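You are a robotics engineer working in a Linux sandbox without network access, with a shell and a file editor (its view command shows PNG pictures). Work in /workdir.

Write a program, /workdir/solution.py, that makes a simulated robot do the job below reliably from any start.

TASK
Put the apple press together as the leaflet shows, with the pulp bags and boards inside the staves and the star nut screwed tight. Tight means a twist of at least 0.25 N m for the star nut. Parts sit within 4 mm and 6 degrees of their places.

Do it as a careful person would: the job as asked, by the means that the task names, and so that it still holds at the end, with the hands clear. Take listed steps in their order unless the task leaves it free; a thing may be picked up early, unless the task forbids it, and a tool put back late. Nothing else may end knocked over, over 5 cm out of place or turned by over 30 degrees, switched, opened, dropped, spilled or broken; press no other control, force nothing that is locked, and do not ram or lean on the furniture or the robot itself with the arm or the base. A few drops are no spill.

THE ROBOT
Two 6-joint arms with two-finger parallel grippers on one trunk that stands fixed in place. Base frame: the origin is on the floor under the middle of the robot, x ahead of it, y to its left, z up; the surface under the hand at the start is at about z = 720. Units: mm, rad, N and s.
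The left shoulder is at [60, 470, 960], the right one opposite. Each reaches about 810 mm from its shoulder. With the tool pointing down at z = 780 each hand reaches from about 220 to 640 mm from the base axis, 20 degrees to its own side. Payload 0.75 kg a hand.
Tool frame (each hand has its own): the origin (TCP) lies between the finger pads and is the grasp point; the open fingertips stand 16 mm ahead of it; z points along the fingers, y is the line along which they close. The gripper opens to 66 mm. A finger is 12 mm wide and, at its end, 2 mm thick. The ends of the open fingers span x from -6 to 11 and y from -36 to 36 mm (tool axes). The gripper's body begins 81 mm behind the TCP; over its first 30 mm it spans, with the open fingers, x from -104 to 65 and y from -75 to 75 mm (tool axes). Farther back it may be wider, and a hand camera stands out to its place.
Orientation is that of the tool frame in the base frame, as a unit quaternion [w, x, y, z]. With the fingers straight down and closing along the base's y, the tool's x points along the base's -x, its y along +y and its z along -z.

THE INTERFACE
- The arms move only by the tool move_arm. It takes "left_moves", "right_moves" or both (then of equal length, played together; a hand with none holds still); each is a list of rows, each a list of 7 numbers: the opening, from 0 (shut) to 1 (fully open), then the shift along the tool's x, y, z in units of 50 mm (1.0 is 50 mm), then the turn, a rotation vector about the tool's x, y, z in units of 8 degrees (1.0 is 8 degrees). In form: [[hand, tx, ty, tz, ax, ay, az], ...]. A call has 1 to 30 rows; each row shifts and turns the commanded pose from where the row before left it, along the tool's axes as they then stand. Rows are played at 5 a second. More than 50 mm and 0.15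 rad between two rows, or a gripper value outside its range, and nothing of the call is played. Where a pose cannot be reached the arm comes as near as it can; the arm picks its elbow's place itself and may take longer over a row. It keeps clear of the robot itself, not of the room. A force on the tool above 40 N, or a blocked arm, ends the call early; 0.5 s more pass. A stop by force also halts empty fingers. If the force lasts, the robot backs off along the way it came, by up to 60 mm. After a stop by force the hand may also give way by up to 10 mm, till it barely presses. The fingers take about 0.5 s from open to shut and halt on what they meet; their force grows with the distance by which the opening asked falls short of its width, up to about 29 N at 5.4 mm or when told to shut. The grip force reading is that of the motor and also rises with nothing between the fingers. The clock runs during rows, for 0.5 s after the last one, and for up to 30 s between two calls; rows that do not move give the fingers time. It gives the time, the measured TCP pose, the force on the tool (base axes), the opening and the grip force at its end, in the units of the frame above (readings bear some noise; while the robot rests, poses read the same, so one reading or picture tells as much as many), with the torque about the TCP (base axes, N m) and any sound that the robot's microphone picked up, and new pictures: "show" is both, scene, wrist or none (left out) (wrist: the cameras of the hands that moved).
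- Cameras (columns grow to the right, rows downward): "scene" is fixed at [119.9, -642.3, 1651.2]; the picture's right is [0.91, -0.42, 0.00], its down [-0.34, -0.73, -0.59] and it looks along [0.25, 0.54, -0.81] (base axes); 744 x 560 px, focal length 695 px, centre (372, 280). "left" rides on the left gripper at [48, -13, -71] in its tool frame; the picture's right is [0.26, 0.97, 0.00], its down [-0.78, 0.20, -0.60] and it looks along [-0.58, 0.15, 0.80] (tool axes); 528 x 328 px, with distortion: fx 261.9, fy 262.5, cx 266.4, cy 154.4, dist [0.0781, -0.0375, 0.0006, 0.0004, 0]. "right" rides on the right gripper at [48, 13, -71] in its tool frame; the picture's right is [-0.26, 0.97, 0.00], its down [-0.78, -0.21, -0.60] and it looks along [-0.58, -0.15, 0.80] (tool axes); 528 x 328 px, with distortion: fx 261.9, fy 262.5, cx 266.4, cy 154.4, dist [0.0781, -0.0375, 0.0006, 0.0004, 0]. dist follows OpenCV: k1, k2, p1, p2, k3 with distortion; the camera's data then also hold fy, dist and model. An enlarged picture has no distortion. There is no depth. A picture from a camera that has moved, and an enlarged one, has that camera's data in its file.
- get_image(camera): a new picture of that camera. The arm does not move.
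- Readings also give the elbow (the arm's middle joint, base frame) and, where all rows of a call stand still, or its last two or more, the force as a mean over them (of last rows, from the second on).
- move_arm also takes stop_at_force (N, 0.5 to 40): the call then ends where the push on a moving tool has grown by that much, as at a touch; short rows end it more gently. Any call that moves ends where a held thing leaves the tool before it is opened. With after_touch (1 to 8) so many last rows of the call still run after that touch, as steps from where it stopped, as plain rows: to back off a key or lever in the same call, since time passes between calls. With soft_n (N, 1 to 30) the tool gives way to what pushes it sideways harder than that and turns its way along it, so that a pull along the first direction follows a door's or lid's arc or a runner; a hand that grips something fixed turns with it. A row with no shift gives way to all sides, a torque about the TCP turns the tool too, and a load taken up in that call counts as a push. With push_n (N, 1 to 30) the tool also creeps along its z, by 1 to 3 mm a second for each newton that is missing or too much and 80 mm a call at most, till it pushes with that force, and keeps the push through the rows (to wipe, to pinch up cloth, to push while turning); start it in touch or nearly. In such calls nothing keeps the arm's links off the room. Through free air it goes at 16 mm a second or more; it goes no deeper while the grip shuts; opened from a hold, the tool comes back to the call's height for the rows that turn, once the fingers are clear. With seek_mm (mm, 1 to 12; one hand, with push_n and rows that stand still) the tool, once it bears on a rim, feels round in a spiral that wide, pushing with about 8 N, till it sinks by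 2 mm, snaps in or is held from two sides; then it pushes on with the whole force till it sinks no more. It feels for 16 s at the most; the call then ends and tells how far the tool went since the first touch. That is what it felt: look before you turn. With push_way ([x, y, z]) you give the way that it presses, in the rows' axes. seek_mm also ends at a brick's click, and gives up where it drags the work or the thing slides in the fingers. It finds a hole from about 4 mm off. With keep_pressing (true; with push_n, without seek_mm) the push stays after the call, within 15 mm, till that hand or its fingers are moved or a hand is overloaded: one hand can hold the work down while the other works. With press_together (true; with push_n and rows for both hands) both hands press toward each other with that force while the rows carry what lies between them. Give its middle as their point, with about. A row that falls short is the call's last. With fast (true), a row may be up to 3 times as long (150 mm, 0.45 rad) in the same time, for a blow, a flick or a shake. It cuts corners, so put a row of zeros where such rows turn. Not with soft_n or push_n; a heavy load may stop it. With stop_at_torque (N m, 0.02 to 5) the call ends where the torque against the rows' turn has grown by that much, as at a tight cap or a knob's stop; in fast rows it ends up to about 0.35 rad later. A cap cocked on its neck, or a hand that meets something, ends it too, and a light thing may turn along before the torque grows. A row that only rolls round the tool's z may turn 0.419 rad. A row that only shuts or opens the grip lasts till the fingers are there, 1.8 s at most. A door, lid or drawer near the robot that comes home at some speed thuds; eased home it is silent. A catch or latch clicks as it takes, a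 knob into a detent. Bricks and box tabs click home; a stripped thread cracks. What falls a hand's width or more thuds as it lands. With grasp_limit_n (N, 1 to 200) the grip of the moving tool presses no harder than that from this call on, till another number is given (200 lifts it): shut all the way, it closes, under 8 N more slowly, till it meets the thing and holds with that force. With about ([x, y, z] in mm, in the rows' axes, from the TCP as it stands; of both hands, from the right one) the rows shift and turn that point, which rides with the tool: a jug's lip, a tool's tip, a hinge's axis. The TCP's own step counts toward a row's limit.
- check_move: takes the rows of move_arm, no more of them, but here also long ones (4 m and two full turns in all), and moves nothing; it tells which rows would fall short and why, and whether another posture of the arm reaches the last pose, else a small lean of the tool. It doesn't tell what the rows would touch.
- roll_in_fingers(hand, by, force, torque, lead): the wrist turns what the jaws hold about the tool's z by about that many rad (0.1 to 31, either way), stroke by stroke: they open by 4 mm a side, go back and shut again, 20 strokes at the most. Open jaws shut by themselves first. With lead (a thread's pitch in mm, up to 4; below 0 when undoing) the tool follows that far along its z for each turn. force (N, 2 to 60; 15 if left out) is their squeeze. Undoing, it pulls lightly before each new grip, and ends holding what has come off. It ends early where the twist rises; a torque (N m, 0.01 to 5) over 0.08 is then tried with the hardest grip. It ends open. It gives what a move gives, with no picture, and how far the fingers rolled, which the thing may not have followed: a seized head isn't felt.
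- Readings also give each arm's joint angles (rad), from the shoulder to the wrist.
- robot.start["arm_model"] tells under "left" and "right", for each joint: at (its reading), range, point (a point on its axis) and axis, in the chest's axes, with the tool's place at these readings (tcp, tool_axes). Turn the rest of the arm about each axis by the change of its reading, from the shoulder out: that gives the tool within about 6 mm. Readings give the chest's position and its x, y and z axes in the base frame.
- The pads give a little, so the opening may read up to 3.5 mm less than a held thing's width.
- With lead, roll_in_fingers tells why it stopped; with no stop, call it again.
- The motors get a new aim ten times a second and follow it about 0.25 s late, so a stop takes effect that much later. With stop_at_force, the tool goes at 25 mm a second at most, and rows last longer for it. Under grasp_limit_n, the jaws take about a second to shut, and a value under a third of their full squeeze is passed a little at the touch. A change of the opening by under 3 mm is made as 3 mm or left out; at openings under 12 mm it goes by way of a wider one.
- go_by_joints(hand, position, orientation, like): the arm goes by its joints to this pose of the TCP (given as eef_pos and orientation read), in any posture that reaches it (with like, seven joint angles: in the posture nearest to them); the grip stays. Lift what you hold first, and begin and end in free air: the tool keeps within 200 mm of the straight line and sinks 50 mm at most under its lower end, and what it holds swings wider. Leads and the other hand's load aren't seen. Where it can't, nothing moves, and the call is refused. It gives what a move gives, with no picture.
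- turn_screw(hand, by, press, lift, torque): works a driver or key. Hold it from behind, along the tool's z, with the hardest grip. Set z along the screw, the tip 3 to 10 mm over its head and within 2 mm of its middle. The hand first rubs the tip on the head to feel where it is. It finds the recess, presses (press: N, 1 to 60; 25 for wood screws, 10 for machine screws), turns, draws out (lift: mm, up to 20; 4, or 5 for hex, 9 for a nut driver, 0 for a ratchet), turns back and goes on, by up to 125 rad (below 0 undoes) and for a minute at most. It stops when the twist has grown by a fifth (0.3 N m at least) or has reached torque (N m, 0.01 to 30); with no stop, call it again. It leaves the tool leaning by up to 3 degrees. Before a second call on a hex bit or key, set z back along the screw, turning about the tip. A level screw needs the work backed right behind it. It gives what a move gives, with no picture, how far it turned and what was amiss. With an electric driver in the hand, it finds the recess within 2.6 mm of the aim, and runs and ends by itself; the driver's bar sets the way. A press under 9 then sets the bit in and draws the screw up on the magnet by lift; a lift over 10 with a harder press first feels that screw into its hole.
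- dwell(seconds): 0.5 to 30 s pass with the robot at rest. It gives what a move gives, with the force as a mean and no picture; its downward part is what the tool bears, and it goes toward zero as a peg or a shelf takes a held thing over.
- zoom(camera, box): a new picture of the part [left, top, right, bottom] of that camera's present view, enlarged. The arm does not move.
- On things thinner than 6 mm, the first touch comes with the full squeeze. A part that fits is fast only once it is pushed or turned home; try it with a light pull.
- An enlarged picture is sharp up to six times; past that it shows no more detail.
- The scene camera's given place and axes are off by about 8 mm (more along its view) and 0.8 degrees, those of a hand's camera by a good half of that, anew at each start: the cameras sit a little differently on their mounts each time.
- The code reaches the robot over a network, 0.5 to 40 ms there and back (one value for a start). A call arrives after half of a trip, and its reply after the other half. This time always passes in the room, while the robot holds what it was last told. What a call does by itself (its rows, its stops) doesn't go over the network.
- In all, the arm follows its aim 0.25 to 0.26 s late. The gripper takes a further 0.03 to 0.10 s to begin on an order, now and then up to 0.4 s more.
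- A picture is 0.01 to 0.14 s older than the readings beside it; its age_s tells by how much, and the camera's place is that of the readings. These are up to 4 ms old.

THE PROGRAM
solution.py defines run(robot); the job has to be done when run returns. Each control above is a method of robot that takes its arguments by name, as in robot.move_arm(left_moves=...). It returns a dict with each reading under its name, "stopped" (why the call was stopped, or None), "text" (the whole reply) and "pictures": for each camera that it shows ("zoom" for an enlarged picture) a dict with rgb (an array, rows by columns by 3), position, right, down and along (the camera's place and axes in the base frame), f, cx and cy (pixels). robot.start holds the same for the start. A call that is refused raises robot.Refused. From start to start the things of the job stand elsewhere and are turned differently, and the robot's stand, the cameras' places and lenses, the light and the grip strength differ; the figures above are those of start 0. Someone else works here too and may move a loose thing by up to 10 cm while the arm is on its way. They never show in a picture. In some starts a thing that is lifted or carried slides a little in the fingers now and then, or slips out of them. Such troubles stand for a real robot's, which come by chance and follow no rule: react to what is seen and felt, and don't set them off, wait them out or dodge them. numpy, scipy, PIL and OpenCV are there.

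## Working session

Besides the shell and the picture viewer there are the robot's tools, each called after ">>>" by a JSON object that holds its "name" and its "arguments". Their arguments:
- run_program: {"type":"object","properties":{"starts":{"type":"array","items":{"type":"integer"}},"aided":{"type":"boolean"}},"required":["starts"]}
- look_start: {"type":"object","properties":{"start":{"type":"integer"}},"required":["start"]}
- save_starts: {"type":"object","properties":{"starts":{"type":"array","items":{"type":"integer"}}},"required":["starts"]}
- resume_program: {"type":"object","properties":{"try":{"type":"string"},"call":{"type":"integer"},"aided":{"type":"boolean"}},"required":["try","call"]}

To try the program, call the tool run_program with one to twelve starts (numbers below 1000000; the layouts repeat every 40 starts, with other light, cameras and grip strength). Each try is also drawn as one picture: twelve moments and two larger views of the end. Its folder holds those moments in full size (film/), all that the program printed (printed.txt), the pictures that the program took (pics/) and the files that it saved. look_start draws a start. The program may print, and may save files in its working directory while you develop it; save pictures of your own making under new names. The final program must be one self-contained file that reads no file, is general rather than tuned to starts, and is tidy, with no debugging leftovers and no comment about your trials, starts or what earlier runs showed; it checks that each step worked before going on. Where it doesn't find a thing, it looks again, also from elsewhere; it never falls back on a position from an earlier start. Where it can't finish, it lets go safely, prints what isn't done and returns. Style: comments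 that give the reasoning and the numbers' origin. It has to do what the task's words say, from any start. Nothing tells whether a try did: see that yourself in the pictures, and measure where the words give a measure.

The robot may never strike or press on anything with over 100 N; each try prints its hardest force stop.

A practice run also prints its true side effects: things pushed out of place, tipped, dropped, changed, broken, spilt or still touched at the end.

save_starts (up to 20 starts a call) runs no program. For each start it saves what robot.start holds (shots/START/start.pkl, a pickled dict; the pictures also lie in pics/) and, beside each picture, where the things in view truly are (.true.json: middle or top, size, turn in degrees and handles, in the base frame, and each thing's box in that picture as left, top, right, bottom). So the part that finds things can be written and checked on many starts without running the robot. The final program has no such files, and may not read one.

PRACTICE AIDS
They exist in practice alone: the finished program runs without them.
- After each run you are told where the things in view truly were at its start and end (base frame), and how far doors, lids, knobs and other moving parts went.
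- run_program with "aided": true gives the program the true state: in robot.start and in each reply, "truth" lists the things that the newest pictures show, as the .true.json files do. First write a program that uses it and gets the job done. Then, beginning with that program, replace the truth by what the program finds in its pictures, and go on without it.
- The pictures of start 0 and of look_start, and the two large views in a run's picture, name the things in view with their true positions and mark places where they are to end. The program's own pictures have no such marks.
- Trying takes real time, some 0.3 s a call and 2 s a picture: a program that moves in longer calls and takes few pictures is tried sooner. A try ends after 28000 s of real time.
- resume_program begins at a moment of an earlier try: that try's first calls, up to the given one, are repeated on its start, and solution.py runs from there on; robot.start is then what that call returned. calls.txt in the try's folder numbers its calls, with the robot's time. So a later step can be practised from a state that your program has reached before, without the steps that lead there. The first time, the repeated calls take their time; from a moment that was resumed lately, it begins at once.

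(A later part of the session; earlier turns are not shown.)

```bash
cd /workdir; sed -n 180,265p src/p72_survey.py; cat src/p90_job.py
```

```text
            outside = -np.inf if kind is RACK else self.off_table(middle)
            if near and outside < 2 * TILE:
                value, T = self.weigh(kind, T, doubt, near)
                weighed.append((value * (0.7 if len(near) == 1 else 1) * (0.5 if outside > -TILE else 1), T))
        return sorted(weighed, key=lambda w: -w[0])

    def blobs(self, kind, pictures, region, count):
        """Poses at the places, high or low, where frozen pictures agree on a thing's colour and nothing known has it."""
        places = lattice(10.0, *region, TABLE + 8, TABLE + SPINDLE_TOP + 25)
        places = places[self.off_table(places) < 40]
        alike = [(t.kind.mesh, t.T) for t in self.things if t.kind.colour == kind.colour]
        maps = [unexplained(p, kind.colour, alike) for p in pictures]
        votes = np.sqrt([sum(shares(p, m, places, size * kind.mesh.radius) for size in (0.6, 1.8)) / 2
                         for p, m in zip(pictures, maps)])
        worth = (votes > 0.35).sum(0) > 1
        places, votes = places[worth], votes[:, worth]
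        shown = np.array([unhidden(p, places, self.bodies()) for p in pictures])
        merit, found = (votes * shown).sum(0) / (shown.sum(0) + 0.8), []
        while len(found) < count and merit.max(initial=0) > 0.25:
            found.append(places[merit.argmax()])
            merit[np.linalg.norm(places - found[-1], axis=1) < kind.mesh.radius + 15] = 0
        return [pose(place - kind.mesh.middle) for place in found]

    def vacant(self, kind, T, but=None):
        """Whether a thing could be at T without lying in another.  The pan and the hoop are hollow."""
        others = [s for t in self.things if t is not but and t.kind not in (MAT, TRAY) for s in t.solids()]
        return Placed([(s, T) for s in kind.solids]).gap(Placed(others), 0) > -5

    def close_up(self, thing, ways):
        """Bring a camera close to a thing, from another direction than these if it can be.  Returns it, or None."""
        arm = self.nearest_arm(thing.middle)
        for share, far in ((0.9, 320), (0.6, 450), (0.3, 450)):
            q = self.viewpoint(arm, samples(thing), (190, far), (35, 85),
                               lambda T, _: -4 * np.minimum(novelty(T[:, :3, 3] - thing.middle, ways), 0.6), share,
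                               but=[thing])
            if q is not None:
                self.look_from(arm, q)
                return arm.camera
        return None

    def confirm(self, things):
        """Look closely at each thing from two directions.  Those that prove not to be there are returned."""
        ways = {t: [-Z] for t in things}        # from which it has been looked at
        good = {t: [] for t in things}          # the pictures that show it
        false = []

        def note(thing, way, picture):
            ways[thing].append(way)
            good[thing] += [picture.freeze()] if picture else []
            if len(good[thing]) == 2 or len(ways[thing]) - len(good[thing]) > 2:
                pictures = good.pop(thing)
                if len(pictures) < 2 or self.ground(thing, pictures) < SURE:
                    false.append(thing)

        while good:
            target = min(good, key=lambda t: min(np.linalg.norm(t.middle - a.tool[:3, 3]) for a in self.arms))
            camera = self.close_up(target, ways[target])
            if not camera:
                note(target, Z, None)
                continue
            for thing in list(good):
                bodies, way = self.bodies(but=[thing]) + self.robot_solids(), camera.T[:3, 3] - thing.middle
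                if thing is target or (novelty(way, ways[thing]) > 0.4 and np.linalg.norm(way) < 400 and
                                       self.in_sight(camera.T, camera, samples(thing), bodies) > 0.9):
                    picture = self.picture(camera, samples(thing), 22)
                    fit = self.fit(thing, [picture])
                    if thing.kind is HOOP and fit.likeness > LIKE_ENOUGH:
                        self.find_lugs(thing, fit)
                        fit = self.fit(thing, [picture])
                    note(thing, unit(way), picture if fit.likeness > LIKE_ENOUGH else None)
        return false

    def examine(self, thing, T, least=SURE):
        """Look from three directions for a thing that lies anyhow near the pose T.  Returns whether it is there."""
        kind, ways, pictures = thing.kind, [-Z], []
        thing.put(T, spread(4, 4))
        self.things.append(thing)
        ball = thing.middle + kind.mesh.radius * np.r_[np.eye(3), -np.eye(3)]
        while len(pictures) < 3 and (camera := self.close_up(thing, ways)):
            pictures.append(self.picture(camera, ball, 16).freeze())
            ways.append(unit(camera.T[:3, 3] - thing.middle))
            if shares(pictures[0], pictures[0].colour_map(kind.colour), thing.middle[None], 2 * kind.mesh.radius) < 0.05:
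                break
        if len(pictures) < 2 or self.identify(thing, pictures) < least:
            self.things.remove(thing)
        return thing in self.things


# --------------------------------------------------------------------- job

NUT_DOWN = 171.5        # the washer's top, over the table
TWIST = 0.45            # N m beyond the joints' friction.  The task asks 0.25; at about 1.1 the whole press turns.
FREE_RUN = rad(1200)    # the nut has 4 1/4 turns to go, so after its first stroke it surely runs free this far
CREEP = rad(4)          # a tight nut's twist grows by 0.1 N m a degree, so such a step cannot turn the press


class Job(Shoves):
    """The leaflet's steps, each part checked in its place before the next."""

    def __init__(self, robot):
        super().__init__(robot)
        self.tight, self.turned = False, 0.0
        self.friction = [0.15]      # the torques read on the nut while it ran free

    def held(self):
        return [arm.load for arm in self.arms if arm.load]

    def haunts(self, thing):
        """The hollows under a thing into which it may have dropped: its seats, and the sockets of the staves."""
        seats = [seat for step in STEPS for seat in self.open_seats(step) if seat.kind is thing.kind]
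        places = [self.pan.T @ seat.local for seat in seats]
        if thing.kind is STAVE:
            places += [T for T in self.all_of(TRAY)[0].T @ SOCKETS if self.vacant(STAVE, T)]
        aside = [np.linalg.norm((apply(T, thing.kind.mesh.middle) - thing.middle)[:2]) for T in places]
        return [places[k] for k in np.argsort(aside)[:2] if aside[k] < 25]

    def find_in_hand(self, thing):
        """Look for a held thing that may have swung far round between the pads.  Returns whether it was seen."""
        arm, before = thing.holder, thing.local
        for degrees in (25, -25, 50, -50, 0):
            thing.put(arm.tool @ shift(*PAD) @ turn(Y, rad(degrees)) @ shift(*-PAD) @ before, spread(1, 1), arm)
            if self.look(thing, [spread((5, 1, 5), (2, 9, 2))], arm.tool @ shift(*PAD), least=0.4):
                return True
        return False

    def set_down(self, thing):
        """Put a held thing on the table by feel: standing or lying if it can be, or else just as it is held."""
        arm, rests = thing.holder, [rest for rest, _ in thing.kind.rests] + [thing.kind.resting(thing.T)]
        transfer = self.park(self.source(thing), rests)
        self.approach(arm, transfer.target.way[-1] @ transfer.goal @ transfer.grasp)
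        self.sink(arm, transfer.goal, -2.0)
        self.let_go(arm, arm.gripped + 12)

    def find_pan_again(self):
        """Look for it with a free hand's camera.  It still stands flat, with all that is in it."""
        before, arm = self.pan.T, self.nearest_arm(self.pan.middle)
        arm = self.other(arm) if arm.load else arm

        def likeness(T):
            # It looks the same every 30 degrees, and is taken to have turned by the least of these.
            self.pan.put(shift(*(T - before)[:2, 3]) @ before @ turn(Z, wrap(heading(inv(before) @ T), rad(30))),
                         spread((5, 5, 0.1), (0.03, 0.03, 4)))
            return self.fit(self.pan, [picture]).likeness

        for _ in range(3):
            q = self.viewpoint(arm, samples(self.pan), (300, 450), (40, 85), lambda _, q: -2 * effort(arm.q, q), 0.7)
            if q is not None:
                self.go(arm, q)
                picture = self.picture(arm.camera, samples(self.pan), 110)
                near = around(before[:3, 3], 130)
                best = max([before] + search_level(PAN, [picture], near, TABLE, 4), key=likeness)
                if likeness(best) > LIKE_ENOUGH and self.sight_pan(picture):
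                    if apart(self.pan.T, before)[0] < 4:        # then it was the scene camera that was off
                        self.belief.restart(self.scene.block, np.diag(self.scene.doubt ** 2))
                        self.sighted.pop(self.scene, None)
                    return
                likeness(before)
        raise Stuck("the pan was lost")

    def find_again(self, thing):
        """Look for a thing that was moved or has fallen: where it was, then near there, then all over the table."""
        if thing is self.pan:
            return self.find_pan_again()
        if thing.holder and not thing.holder.dropped:
            if self.find_in_hand(thing):
                return
            self.set_down(thing)
        near, arm, thing.seat = around(thing.middle, 140), thing.holder, None
        places = [thing.T] if thing in self.things and not arm else []
        self.things = [t for t in self.things if t is not thing]
        if arm:
            print(f"A {thing.kind.name} has slipped out of the fingers.")
            thing.put(thing.T, spread(4, 4))
            arm.load = None
            self.let_go(arm, arm.gripped + 8)
        if any(self.examine(thing, T) for T in places or self.haunts(thing)):
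            return
        for region, least in ((near, SURE), (WORK_AREA, SURE), (near, UNSURE)):
            if self.track_down(thing, self.cover(region, 3), region, least):
                return
        raise Stuck(f"a {thing.kind.name} was lost")

    def draw_off(self, arm):
        """Get an arm that was stopped off whatever it has met."""
        if arm.dropped:
            raise Lost(arm.load)
        if arm.load:
            arm.glide(shift(z=25) @ arm.tool, gain=0)
        else:
            self.let_go(arm, arm.width + 8)

    def attempt(self, step, *arguments):
        """Try a step.  If it is cut short, make sure again of where things are and return None."""
        try:
            return step(*arguments)
        except Stuck as trouble:
            print("Trying another way:", trouble)
            return None
        except (Interrupted, Lost) as trouble:
            print("Making sure again:", trouble)
            troubles = [trouble]
        for _ in range(6):
            try:
                if isinstance(troubles[-1], Lost):
                    self.find_again(troubles[-1].thing)
                else:
                    self.draw_off(troubles[-1].arm)
                troubles.pop()
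            except (Interrupted, Lost) as trouble:
                troubles = [t for t in troubles if isinstance(t, Lost)] + [trouble]
            if not troubles:
                return None
        raise Stuck("one mishap led to another")

    def coax(self, things):
        """Do something about one of these things, none of which is handy.  Returns False if nothing can be done."""
        for remedy, thing in product((self.coaxing, self.hindrance, self.poking), things):
            found = remedy(thing)
            if isinstance(found, Thing):
                if self.take(self.park(self.source(found), [found.kind.rests[0][0]])):
                    self.set_down(found)
            elif found and self.make(found):
                self.find_again(thing)
            if found:
                return True
        return False

    def move_once(self, seat, things, detour, whim, leeway):
        """One transfer towards a seat.  Returns the thing if it was put down or is held out, else None."""
        if any(thing.kind is not seat.kind for thing in self.held()):
            return self.set_down(*self.held())
        if not (self.held() or any(map(self.handy, things))) and self.coax(things):
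            return None
        transfer = self.plan(seat, self.held() or things, detour, whim)
        thing = transfer.source.thing
        if not (thing.holder is transfer.arm or self.take(transfer)):
            return None
        if not transfer.target.way:
            self.approach(transfer.arm, transfer.goal @ inv(thing.local))
            return thing
        if not self.deliver(transfer, leeway if transfer.target.seat else (10, 2.5)):
            return None
        if not self.look(thing, [spread(0.5, 0.5), spread((4, 4, 1), (2, 2, 5)), spread((8, 8, 2), 10)]):
            raise Lost(thing)
        if not transfer.target.seat and max(apart(levelled(thing, transfer.goal), thing.T)) < 5:
            thing.put(levelled(thing, transfer.goal), spread((0.8, 0.8, 0.3), (0.3, 0.3, 0.8)))
        return thing

    def fill(self, seat):
        things, stops, failures = self.loose(seat.kind), 0, 0
        for attempt in range(25):
            # The task allows 4 mm and 6 degrees.  Some of that is kept for what the cameras may miss, and a
            # board has to leave room for the staves as well.
            leeway = np.minimum(np.array((2.0, 3.2) if seat.kind is BOARD else (2.8, 4.0)) + attempt / 12, (3.2, 4.8))
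            # Each stop makes another less welcome, lest a part be passed to and fro.  A failing hold is given up.
            detour = -DETOUR if self.held() and failures % 6 == 5 else DETOUR * 3 ** min(stops, 3)
            moved = self.attempt(self.move_once, seat, things, detour, min(0.4 * failures, 1.5), leeway)
            for thing in self.loose(seat.kind):
                if not thing.holder and (misfit(thing, self.pan.T @ seat.local) < leeway + 0.5).all():
                    thing.put(levelled(thing, self.pan.T @ seat.local), spread(0.8, 0.8), self.pan)
                    thing.seat = seat
                    return
            stops, failures = (stops + 1, 0) if moved else (stops, failures + 1)
            things = [moved] if moved else things if failures < 3 else self.loose(seat.kind)
        raise Stuck(f"a {seat.kind.name} would not go into its place")

    # The nut.

    def follow_nut(self, nut):
        """See how far round and down the nut is.  Returns its height over the washer."""
        if not self.look(nut, [spread((0.5, 0.5, 1), (0.3, 0.3, 4)), spread(3, (2, 2, 15))]):
            raise Lost(nut)
        return nut.T[2, 3] - TABLE - NUT_DOWN

    def spin(self, arm, nut, tool, stroke):
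        """A quick stroke on a nut that should run free.  If it does not, all further strokes are slow."""
        try:
            self.wind(arm, tool, nut.T, stroke, gain=0, stop_at_torque=TWIST)
            free = arm.torque < TWIST
        except Interrupted:
            free = False
        self.turned += stroke if free else FREE_RUN

    def creep(self, arm, nut, tool, stroke):
        """A stroke of small steps.  The nut is tight where the twist has grown and the hand is held back."""
        for step in range(round(stroke / CREEP)):
            start = wound(tool, nut.T, step * CREEP)
            self.wind(arm, start, nut.T, CREEP, gain=0)
            twist, behind = arm.torque - max(np.median(self.friction), 0.15), heading(arm.tool @ inv(start)) + CREEP
            if twist > TWIST and (behind > rad(1.5) or twist > 1.8 * TWIST):
                self.tight = True
                return
            self.friction.append(arm.torque)

    def screw(self, nut):
        """Stroke by stroke, with the hand leaning as far as its reach demands."""
        berths = [Berth(self, nut, nut.T, [], 8.5, toll, stroke=stroke) for toll, stroke in STROKES]
        grip = Transfer(self.arms, [(berth, Held(nut, berth.grasps)) for berth in berths])
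        if not grip:
            raise Stuck("no hand can turn the nut")
        arm, stroke = grip.chosen().arm, grip.source.stroke
        self.watch(arm, samples(nut), self.sweep(arm, nut.T @ grip.grasp, nut.T, stroke), nut)
        if not self.reach(grip):
            return
        start = nut.T
        for _ in range(round(3 * 2 * math.pi / stroke)):
            height, tool = self.follow_nut(nut), nut.T @ grip.grasp
            # A nut that has slipped round is taken anew.
            if apart(arm.tool, tool)[1] > 8 or apart(nut.T, start)[1] > 15 or not arm.pinch(grip.width):
                break
            quick = self.turned + stroke <= FREE_RUN and height > 1.5
            (self.spin if quick else self.creep)(arm, nut, shift(z=-1) @ tool, stroke)
            turned = wrap(heading(tool @ inv(arm.tool)) - stroke / 2) + stroke / 2
            nut.put(wound(nut.T, nut.T, turned) @ turn(Z, stroke), spread((0.5, 0.5, 1), (0.5, 0.5, 2)), self.pan)
            arm.set_opening(FULL_OPENING)
            if turned < stroke - rad(6) or self.tight:
                break
            end = shift(z=-PITCH * stroke / (2 * math.pi)) @ wound(tool, nut.T, stroke)
            self.wind(arm, end, nut.T, -stroke, gain=0.3)
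        self.let_go(arm, FULL_OPENING)

    def tighten(self):
        nut, = self.all_of(NUT)
        for _ in range(10):
            if np.linalg.norm((nut.T - self.pan.T)[:2, 3]) > 8:
                nut.seat, self.turned = None, 0.0
                self.fill(NUT_SEAT)
            nut.seat = NUT_SEAT
            self.attempt(self.screw, nut)
            if self.tight:
                return
        raise Stuck("the nut would not come tight")

    # The whole job.

    def put_in(self, kind):
        self.later = self.order(kind)
        for seat in list(self.later):
            del self.later[seat]
            self.fill(seat)
        print(f"Step done: {kind.name}")

    def work(self):
        for arm in self.arms:
            arm.anchor()
        self.survey()
        for kind in dict.fromkeys(step[0].kind for step in STEPS):
            self.put_in(kind)
        self.tighten()

    def undone(self):
        names = [seat.kind.name for step in STEPS for seat in self.open_seats(step)]
        parts = [f"put in {names.count(name)} x {name}" for name in dict.fromkeys(names)]
        return ", ".join(parts + ["screw the nut tight"] * (not self.tight))

    def withdraw(self):
        """Leave with empty hands, clear of the work."""
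        for _ in range(4):
            for thing in self.held():
                self.attempt(self.set_down, thing)
        for arm in sorted(self.arms, key=lambda a: np.linalg.norm(a.tool[:3, 3] - shoulder(a.sign))):
            self.go(arm, HOME)


def run(robot):
    job = Job(robot)
    for step in (job.work, job.withdraw):
        try:
            step()
        except (Stuck, Lost, Interrupted, robot.Refused) as trouble:
            print("Stopped:", trouble)
    print("Not done: " + job.undone() if job.undone() else "The press is put together and its nut is tight.")
```

```bash
cd /workdir; cat src/p30_shapes.py src/p80_shoves.py
```

```text
# ------------------------------------------------------------------ shapes
# Sizes are those of the parts themselves, measured in calibrated close-up pictures.  A part's origin
# is the middle of its underside as it stands in the finished press (the pan's: on the table).

TABLE = 720.0           # table top, from the robot's description
BOARD_TOP = 729.0       # the parts are laid out on and beside two 9 mm work boards
FLOOR = 30.0            # the pan's floor, over the table
POCKET_RADIUS = 61.0    # twelve pockets, every 30 degrees from the rib
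POCKET_TOP = 48.5
SPINDLE_TOP = 180.0
STAVE_LENGTH = 120.0
PITCH = 2.0             # of the spindle's thread


class Kind:
    """A sort of thing: its look (mesh, colour), the convex solids that it fills, and the ways it can lie.

    Each of `rests` is (turn about x, turn about z before that, turn after which it looks the same), in degrees.
    The mesh is true to about `vague` mm, which no number of edges in a picture can make up for.
    """

    def __init__(self, name, colour, rests, faces, solids=None, vague=0.3, **look):
        self.name, self.colour, self.vague = name, colour, vague
        self.mesh = Mesh(*faces, **look)
        self.solids = [Solid(s) for s in (faces if solids is None else solids)]
        self.rests = [(self.resting(turn(X, rad(over)) @ turn(Z, rad(round_z))), rad(period))
                      for over, round_z, period in rests]

    def resting(self, T):
        """The pose T, shifted so that the thing stands on the origin."""
        x, y, _ = apply(T, self.mesh.middle)
        return shift(-x, -y, -apply(T, self.mesh.corners)[:, 2].min()) @ T


def half_round(r, flat, n):
    a = np.linspace(math.asin(flat / r), math.pi - math.asin(flat / r), n)
    return r * np.c_[np.cos(a), np.sin(a)]


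def bored_disc(r, height):
    return lathe([(r, 0), (r, height), (8.7, height), (6.7, height - 2), (6.7, 0)], 32, closed=True)


def fence(inner, outer, z0, z1):
    return loft([ring(outer, z0), ring(outer, z1), ring(inner, z1), ring(inner, z0)], closed=True)


def pan_kind():
    """Its rib lies along x and its spout points along -y; what is drawn of it looks the same every 30 degrees."""
    pocket = fence(rectangle(10.5, 22.5), rectangle(17.5, 29.6), FLOOR, POCKET_TOP)
    faces = [lathe([(87, 24), (91.2, 45.8), (90.7, 45.8), (84.5, FLOOR)], 48),
             lathe([(6, FLOOR), (6, SPINDLE_TOP - 1), (5, SPINDLE_TOP)], 16)]
    faces += [apply(turn(Z, rad(30 * k)) @ shift(POCKET_RADIUS), pocket) for k in range(12)]
    solids = [lathe([(94, 0), (94, POCKET_TOP)], 16), lathe([(6.2, FLOOR), (6.2, SPINDLE_TOP)], 12),
              box(-8, 8, -116, -90, 0, 37)]
    return Kind("pan", "red", [(0, 0, 30)], faces, solids, vague=0.15)


LUGS = [box(x - 3.5, x + 3.5, -12.5, 12.5, 20, 45) for x in (66, -66)]


def hoop_kind():
    """A skirt that goes round the staves, a rim that lies on them, and two lugs on its x axis."""
    band = lathe([(72.5, 0), (72.5, 20), (55, 20), (55, 17), (69, 17), (69, 0)], 48, closed=True)
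    sectors = [apply(turn(Z, rad(30 * k)), prism([[73, -19.5], [73, 19.5], [54, 14.5], [54, -14.5]], 0, 20))
               for k in range(12)]
    return Kind("hoop", "red", [(0, 0, 180)], [band] + LUGS, sectors + LUGS, vague=0.4)


def nut_kind():
    a = np.arange(36) * rad(10)
    star = ((24.5 + 3.7 * np.cos(6 * a)) * np.array([np.cos(a), np.sin(a)])).T
    hub = lathe([(14, 0), (14, 14)], 16)
    return Kind("nut", "black", [(0, 0, 60), (53, 0, 360), (90, 0, 360), (180, 0, 60)],
                [prism(star, 14, 28), hub], [prism(star[::6], 14, 28), hub], vague=0.6, spacing=2.0, relief=0.15)


PAN, HOOP, NUT = pan_kind(), hoop_kind(), nut_kind()
STAVE = Kind("stave", "oak", [(90, 90, 180), (90, 0, 180)], [box(-5, 5, -11, 11, 0, STAVE_LENGTH)],
             vague=0.2, spacing=2.5, rounding=1.5)
BAG = Kind("bag", "cream", [(0, 0, 360), (90, 0, 180), (90, 180, 180), (90, 162, 360)],
           [prism(half_round(50, 9, 21), 0, 85)], [prism(half_round(50, 9, 11), 0, 85)], vague=0.6, rounding=4.0)
BOARD = Kind("board", "oak", [(0, 0, 360), (90, 0, 180), (90, 180, 180)],
             [prism(half_round(52, 8, 21), 0, 16)], [prism(half_round(52, 8, 11), 0, 16)], rounding=1.2)
BLOCK = Kind("block", "walnut", [(0, 0, 1), (90, 0, 180)], [bored_disc(28, 28.5)], [prism(circle(28, 16), 0, 28.5)])
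WASHER = Kind("washer", "grey", [(0, 0, 1), (90, 0, 180)], [bored_disc(21, 12)], [prism(circle(21, 16), 0, 12)])

# The staves wait in two rows of six sockets.
SOCKETS = [shift(x, y) for x in (-31, 31) for y in range(-110, 111, 44)]
RACK = Kind("rack", "oak", [(0, 0, 180)], [apply(T, STAVE.mesh.quads) for T in SOCKETS], spacing=5.0, rounding=1.5)
TRAY = Kind("rack's board", "beech", [],
            [apply(T, fence(rectangle(13, 26), rectangle(19, 32), 0, 10)) for T in SOCKETS],
            [box(-60, 250, -135, 135, TABLE - BOARD_TOP, 0), box(-41, -21, -127, 127, 0, 11),
             box(21, 41, -127, 127, 0, 11)], spacing=6.0)
MAT = Kind("work board", "beech", [(0, 0, 90)], [prism(rectangle(270, 270), 0, BOARD_TOP - TABLE)], spacing=6.0)
# An A3 card that leans back by 30 degrees on a foot.  It faces the robot, to within 45 degrees.
LEAFLET = Kind("leaflet", "white", [(0, 0, 90)],
               [loft([ring(oblong(x - 2, x + 2, -211, 211), z) for x, z in ((0, 0), (147, 257))])],
               [loft([ring(oblong(-4, 195, -214, 214), 0), ring(oblong(143, 153, -214, 214), 260)])], spacing=10.0)


def finger(side):
    sections = [(-75, -21, 21, 6, 27), (-43, -27, 27, 5, 27), (16, -2, 8, 0, 1.5)]     # z, x from, to, y from, to
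    return Solid(loft([ring(oblong(x0, x1, *sorted((side * y0, side * y1))), z) for z, x0, x1, y0, y1 in sections]))


FULL_OPENING = 66.0
FINGERS = [finger(1), finger(-1)]
# In the tool's axes: the fingers' rail, the gripper's body, and the housings on either side of it.
PALM = [Solid(b) for b in (box(-20, 20, -75, 75, -100, -73), box(-40, 30, -38, 38, -175, -90),
                           box(-118, -30, -24, 24, -140, -92))]
CAMERA_HOUSING = Solid(box(20, 63, -27, 27, -100, -72))
# In the axes of the links: turret, upper arm, the two halves of the forearm, wrist.
LIMBS = [Solid(b) for b in (box(-50, 50, -62, 62, -127, 35), box(-30, 75, -52, 52, 0, 325),
                            box(-30, 30, -50, 50, -20, 200), box(-30, 30, -38, 38, 0, 115),
                            box(-25, 25, -36, 36, -20, 50))]


def hand_solids(T, opening):
    fingers = [(f, T @ shift(y=side * opening / 2)) for f, side in zip(FINGERS, (1, -1))]
    return fingers + [(s, T) for s in PALM + [CAMERA_HOUSING]]


def arm_solids(frames, opening):
    return hand_solids(frames[-1], opening) + list(zip(LIMBS[1:], frames[1:]))


# ------------------------------------------------------------------ shoves
# What no pinch can get hold of is first moved with the fingertips.  A toppled bag is wider than the fingers open,
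# so it is steered to the work board and tipped up over that board's edge.  A flat thing that lies too far out
# is dragged nearer, and one that has landed on its edge is felled.

TIP = np.array([3.0, 0.0, 16.0])    # midway between the fingers' ends, in the tool's axes
OVERHANG = 0.3                      # the share of a thing's radius that may stick out over the table's edge
PUSHES = list(product((30, 70, 120), (130, -130, 320, -320, 1e5)))      # lengths and radii


def pointing(tilt, roll=0.0):
    """The tool with its fingertips at the origin, leaning from straight down towards x.  Angles in degrees."""
    return turn(Y, rad(180 - tilt)) @ turn(Z, rad(roll)) @ shift(*-TIP)


def bend(length, radius):
    """The pose reached by going so far along x while turning left with this radius."""
    return shift(y=radius) @ turn(Z, length / radius) @ shift(y=-radius)


def footing(thing, axis):
    """A frame on the table under a thing's middle, x along one of the thing's axes, and how it would lie on that."""
    place = shift(*thing.middle[:2], TABLE) @ turn(Z, math.atan2(thing.T[1, axis], thing.T[0, axis]))
    return place, thing.kind.resting(inv(place) @ thing.T)


class Shove:
    """Tool poses that should leave a thing at `end`: in free air, just short of it, a row apart, and in free air."""

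    def __init__(self, cell, thing, tools, opening, end):
        self.thing, self.opening, self.end, self.cost = thing, opening, end, np.inf
        ways = np.array([tools, tools @ shift(*TIP) @ turn(Z, math.pi) @ shift(*-TIP)])     # the hand either way round
        options = [(strain(q, tools).max(), arm, tools, q) for arm in cell.arms
                   for tools, q in zip(ways, arm.joints_for(ways)) if np.abs(np.diff(q, axis=0)).max() < 0.5]
        for cost, arm, tools, q in sorted((o for o in options if o[0] < np.inf), key=lambda o: o[0]):
            obstacles = cell.obstacles(None, but=[thing])
            solids = (arm.solids(posture, opening) for posture in [*q[1:-2:4], *q[[-2, -1, 0]]])
            if all(Placed(s[:2]).gap(obstacles, 2) >= 2 and Placed(s[2:]).gap(obstacles, 8) >= 8 for s in solids):
                self.cost, self.arm, self.tools = cost, arm, tools
                break

    def __bool__(self):
        return bool(self.cost < np.inf)


class Shoves(Hands):
    """Planning and making shoves."""

    def open_lane(self, thing, poses):
        """Whether a thing can slide on through these poses, off a work board perhaps, but never against one."""
        corners, others = thing.kind.solids[0].corners, self.neighbours(thing)
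        was_over, room = self.on_board(apply(poses[0], corners), 4).any(), Placed(thing.solids(poses[0])).gap(others, 6)
        core = corners + OVERHANG * (thing.kind.mesh.middle - corners)
        for T in poses[1:]:
            over = self.on_board(apply(T, corners), -3).any()
            if (over > was_over or not self.uncluttered(apply(T, core)).all()
                    or Placed(thing.solids(T)).gap(others, 6) < room):
                return False
            was_over = over
        return True

    # A toppled bag.  It lies as `rest` on the frame `place`, and is pushed along that frame's x.

    def tipping(self, bag, place, rest, edge):
        """Push the bag's far end till its foot meets an edge, and on in an arc about that edge till it stands."""
        x, y, _ = (inv(edge) @ place)[:3, 3]
        pivot = edge @ shift(0, y, BOARD_TOP - TABLE)
        end = pivot @ turn(Y, math.pi / 2) @ inv(pivot) @ edge @ shift(-42.5, y) @ rest
        if not (-120 < x < -40 and abs(y) < 110 and abs(heading(inv(edge) @ place)) < rad(20)
                and self.open_lane(bag, [place @ rest, edge @ shift(-47, y) @ rest])
                and Placed(bag.solids(end)).gap(self.neighbours(bag), 20) >= 20):
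            return None
        # The tips start 24 mm up its end face, 6 mm short of it.  These radii keep them on it with 5 to 15 N.
        arc = [pivot @ pose(rot(Y * rad(a)) @ X * -np.interp(a, (10, 45, 80), (80, 78, 84)))
               @ pointing(np.interp(a, (14, 60), (30, 20))) for a in np.linspace(10, 97, 13)]
        # Where something is in a finger's way, the tips keep closer together and off the middle, and start steeper.
        for (short, up, tilt), (opening, aside) in product(((53, 24, 30), (51, 28, 16)),
                                                           ((20, 0), (14, 0), (14, 6), (14, -6), (14, 11), (14, -11))):
            start = pose(apply(place, (-short, 0, up)), edge[:3, :3]) @ pointing(tilt)
            shares = np.arange(0, 1, 7 / apart(arc[0], start)[0])
            tools = [start @ shift(z=-55), *(nudged(start, difference(arc[0], start) * s) for s in shares), *arc,
                     shift(z=40) @ arc[-1]]
            shove = Shove(self, bag, pose(aside * edge[:3, 1]) @ tools, opening, end)
            if shove:
                shove.cost += abs(aside) / 6 + max(abs(y) - 75, 0) / 10     # near a corner it stands less firmly
                return shove
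        return None

    def steering(self, bag, place, rest, length, radius):
        """Push the bag with the fingertips well apart, so that it follows them round a bend."""
        places = [place @ bend(s, radius) for s in range(-10, length + 1, 5)]
        level = self.level_under(BAG, places[-1], rest, OVERHANG)
        if not (level and self.open_lane(bag, [p @ rest for p in places[2::4] + places[-1:]])):
            return None
        # Its end is flat and high.  Its side is met low down, or it would roll; there it either slopes or overhangs.
        low = 12 + (BOARD_TOP - TABLE) * self.on_board(place[None, :3, 3])[0]
        stances = ([(47, 25, 30), (47, 28, 14), (48, 30, 4)] if abs(rest[0, 2]) > 0.7 else
                   [(50, low, 15), (50, low, 30)] if rest[2, 1] > 0 else [(36, low, 50)])
        for x, z, tilt in stances:
            tools = np.array(places + [places[-3]]) @ shift(-x, 0, z) @ pointing(tilt)
            tools = np.array([tools[0] @ shift(z=-55), *tools, tools[-1] @ shift(z=-55)])
            shove = Shove(self, bag, tools, 44, shift(z=level - TABLE) @ places[-1] @ rest)
            if shove:
                return shove
        return None

    def righting(self, bag):
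        """The first shove on the best way to stand a bag up: some pushes, as in parking, and then the tip."""
        quarters = [turn(Z, rad(90 * k)) for k in range(4)]
        edges = [footing(*self.all_of(MAT), 0)[0] @ quarter @ shift(-135) for quarter in quarters]

        place, rest = footing(bag, 2)
        goals = [edge @ shift(-75, y) for edge in edges for y in range(-90, 91, 30)
                 if self.tipping(bag, edge @ shift(-75, y), rest, edge)]
        goals = np.reshape(goals, (-1, 4, 4))

        def remoteness(T):
            far = np.linalg.norm(goals[:, :2, 3] - apply(T, BAG.mesh.middle)[:2], axis=1)
            return np.min(np.maximum(far - 25, 0) / 35 + 2.5 * np.abs(goals[:, :3, 1] @ T[:3, 2]), initial=20)

        # The most promising way is followed up first, and a push is worked out only when its turn has come.
        queue, been, best = [(0, 0, place, rest, None, None)], set(), (np.inf, None)
        while queue and queue[0][0] < best[0] and len(been) < 300:
            _, cost, place, rest, push, first = queue.pop(0)
            there = place @ bend(*push) if push else place
            key = (*np.round(there[:2, 3] / 20), *np.round((there @ rest)[:2, 2] * 4))
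            shove = push and key not in been and self.steering(bag, place, rest, *push)
            if push and not shove:
                continue
            been.add(key)
            cost, first = cost + (shove.cost / 2 if push else 0), first or shove
            for place, rest in [(there @ quarter, inv(quarter) @ rest) for quarter in quarters]:
                lengthwise = abs(rest[0, 2]) > 0.7
                for tip in filter(None, (self.tipping(bag, place, rest, edge) for edge in edges if lengthwise)):
                    best = min(best, (cost + tip.cost, first or tip), key=lambda b: b[0])
                for push in PUSHES:
                    further = cost + (1 if lengthwise else 1.4) + push[0] / 200
                    queue.append((further + remoteness(place @ bend(*push) @ rest), further, place, rest, push, first))
            queue.sort(key=lambda entry: entry[0])
        return best[1]

    # A flat thing out of reach.

    def holds_on(self, thing, arm):
        """Tool poses and openings with which one pad's edge bears on a thing's top and the other finger hangs free.

        The fingers are slippery but for their pads, which face each other.  So the hand leans, and is rolled so that
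        one finger is the lower by most of the thing's height.
        """
        points, body = apply(thing.T, thing.kind.mesh.points), Placed(thing.solids())
        rim, drop = points[points[:, 2] > points[:, 2].max() - 2.5], min(np.ptp(points[:, 2]) - 5, 12)
        away = thing.middle - shoulder(arm.sign)
        for point in rim[::len(rim) // 16 + 1]:
            point = point + 9 * unit((thing.middle - point) * [1, 1, 0])
            for tilt, aside, roll in product((28, 36, 44, 52), (0, 20, -20), (90, 65, 115)):
                opening = drop / (math.sin(rad(tilt)) * math.sin(rad(roll)))
                T = (pose(point) @ turn(Z, math.atan2(away[1], away[0]) + rad(aside)) @ pointing(tilt, roll)
                     @ shift(y=-opening / 2))
                if opening > 12 and Placed(hand_solids(T, opening)[1:2]).gap(body, 4) >= 4:
                    yield T, opening

    def dragging(self, thing):
        """The drag that best brings a flat thing towards where it can be taken."""
        arm, (place, rest), drags = self.nearest_arm(thing.middle), footing(thing, 0), []
        home = unit((shoulder(arm.sign) - thing.middle) * [1, 1, 0])
        for degrees, length in product(range(-90, 91, 30), (40, 70, 100)):
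            way = [pose(rot(Z * rad(degrees)) @ home * s) for s in range(0, length + 1, 5)]
            if self.level_under(thing.kind, way[-1] @ place, rest) and self.open_lane(thing, way[::2] @ thing.T):
                taking = self.taking(Berth(self, thing, way[-1] @ thing.T, LIFT, 8.5))
                drags.append((min(taking, 3 * DETOUR) + abs(degrees) / 60 - way[-1][:3, 3] @ home / 100, way))
        holds = list(self.holds_on(thing, arm))
        for _, way in sorted(drags, key=lambda d: d[0])[:4]:
            path = np.array([shift(z=30), shift(z=8), *way, shift(z=40) @ way[-1]])
            best = min((Shove(self, thing, path @ T, opening, way[-1] @ thing.T) for T, opening in holds),
                       key=lambda shove: shove.cost, default=None)
            if best:
                best.tools[2:-1] = shift(z=-8) @ best.tools[2:-1]       # the soft arm then presses with about 6 N
                return best
        return None

    # Anything else.

    def jab(self, thing, place, end):
        """A push along x from a frame within a thing, with the hand leaning that way or else as its reach demands."""
        away, body = thing.middle - shoulder(self.nearest_arm(thing.middle).sign), Placed(thing.solids())
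        for aim, tilt in product((heading(place), math.atan2(away[1], away[0])), (30, 15, 50)):
            line = np.array([pose(apply(place, X * s)) @ turn(Z, aim) @ pointing(tilt) for s in range(-120, 40, 4)])
            k = next((k for k, T in enumerate(line[:-8]) if Placed(hand_solids(T, 14)).gap(body, 1) < 1), 0)
            tools = [line[k - 3] @ shift(z=-55), *line[k - 3:k + 8], line[k + 5], line[k + 5] @ shift(z=-55)]
            shove = k >= 3 and Shove(self, thing, np.array(tools), 14, end)
            if shove:
                return shove
        return None

    def poking(self, thing):
        """The short push that does most good, if any: it fells what stands on edge and shifts what is hemmed in."""
        points, others, pokes = apply(thing.T, thing.kind.mesh.points), self.neighbours(thing), []

        def plight(T):
            taking = self.taking(Berth(self, thing, T, LIFT, 5))
            return min(taking, 4 * DETOUR) - Placed(thing.solids(T)).gap(others, 60) / 20

        foot = shift(z=points[:, 2].min() - TABLE) @ footing(thing, 2 * (45 < lean(thing.T) < 135))[0]
        for place in [foot @ turn(Z, rad(degrees)) for degrees in range(0, 360, 30)]:
            front, _, top = apply(inv(place), points).max(0)
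            thin = front < 0.35 * top
            motion = shift(front) @ turn(Y, math.pi / 2) @ shift(-front) if thin else shift(28)
            end, aim = place @ motion @ inv(place) @ thing.T, place @ shift(z=top - 11 if thin else 7)
            shove = self.open_lane(thing, [thing.T, end]) and self.jab(thing, aim, end)
            if shove:
                pokes.append((plight(end) + shove.cost / 2 - 3 * thin, shove))
        cost, shove = min(pokes, key=lambda poke: poke[0], default=(np.inf, None))
        return shove if cost < plight(thing.T) else None

    def handy(self, thing):
        return not toppled(thing) and self.taking(self.source(thing)) < 3 * DETOUR

    def coaxing(self, thing):
        """A shove that leads straight to a thing's being handy, if there is one."""
        if thing.kind in (BOARD, BLOCK, WASHER):
            return self.poking(thing) if 15 < lean(thing.T) < 165 else self.dragging(thing)
        return toppled(thing) and self.righting(thing)

    def hindrance(self, thing):
        """A loose part that has to be moved aside, with nearer ones perhaps, before a thing can be got at."""
        things = self.things
        parts = [t for t in things if t.kind in (BOARD, BLOCK, WASHER, NUT) and t is not thing and not t.seat
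                 and math.dist(t.middle, thing.middle) < 300 and self.handy(t)]
        for part in sorted(parts, key=lambda t: math.dist(t.middle, thing.middle)):
            self.things = [t for t in self.things if t is not part]
            if self.handy(thing) or self.coaxing(thing):
                break
        else:
            part = None
        self.things = things
        return part

    def make(self, shove):
        """Returns False if the thing is no longer where the plan took it to be."""
        arm, tools = shove.arm, shove.tools
        self.go(self.other(arm), HOME)
        if not self.hover(arm, tools[0], shove.opening, shove.thing, (3, 4)):
            return False
        arm.glide(tools[1], speed=0.3)
        self.bring(arm, tools[1], tools[3], TIP, 1.5, 3)
        arm.glide(tools[2], speed=0.15, gain=0)
        arm.follow(list(arm.joints_for(tools[3:-1])), gain=0)
        arm.glide(tools[-1], speed=0.15, gain=0)
        shove.thing.put(shove.end, spread(4, 4))
        return True
```

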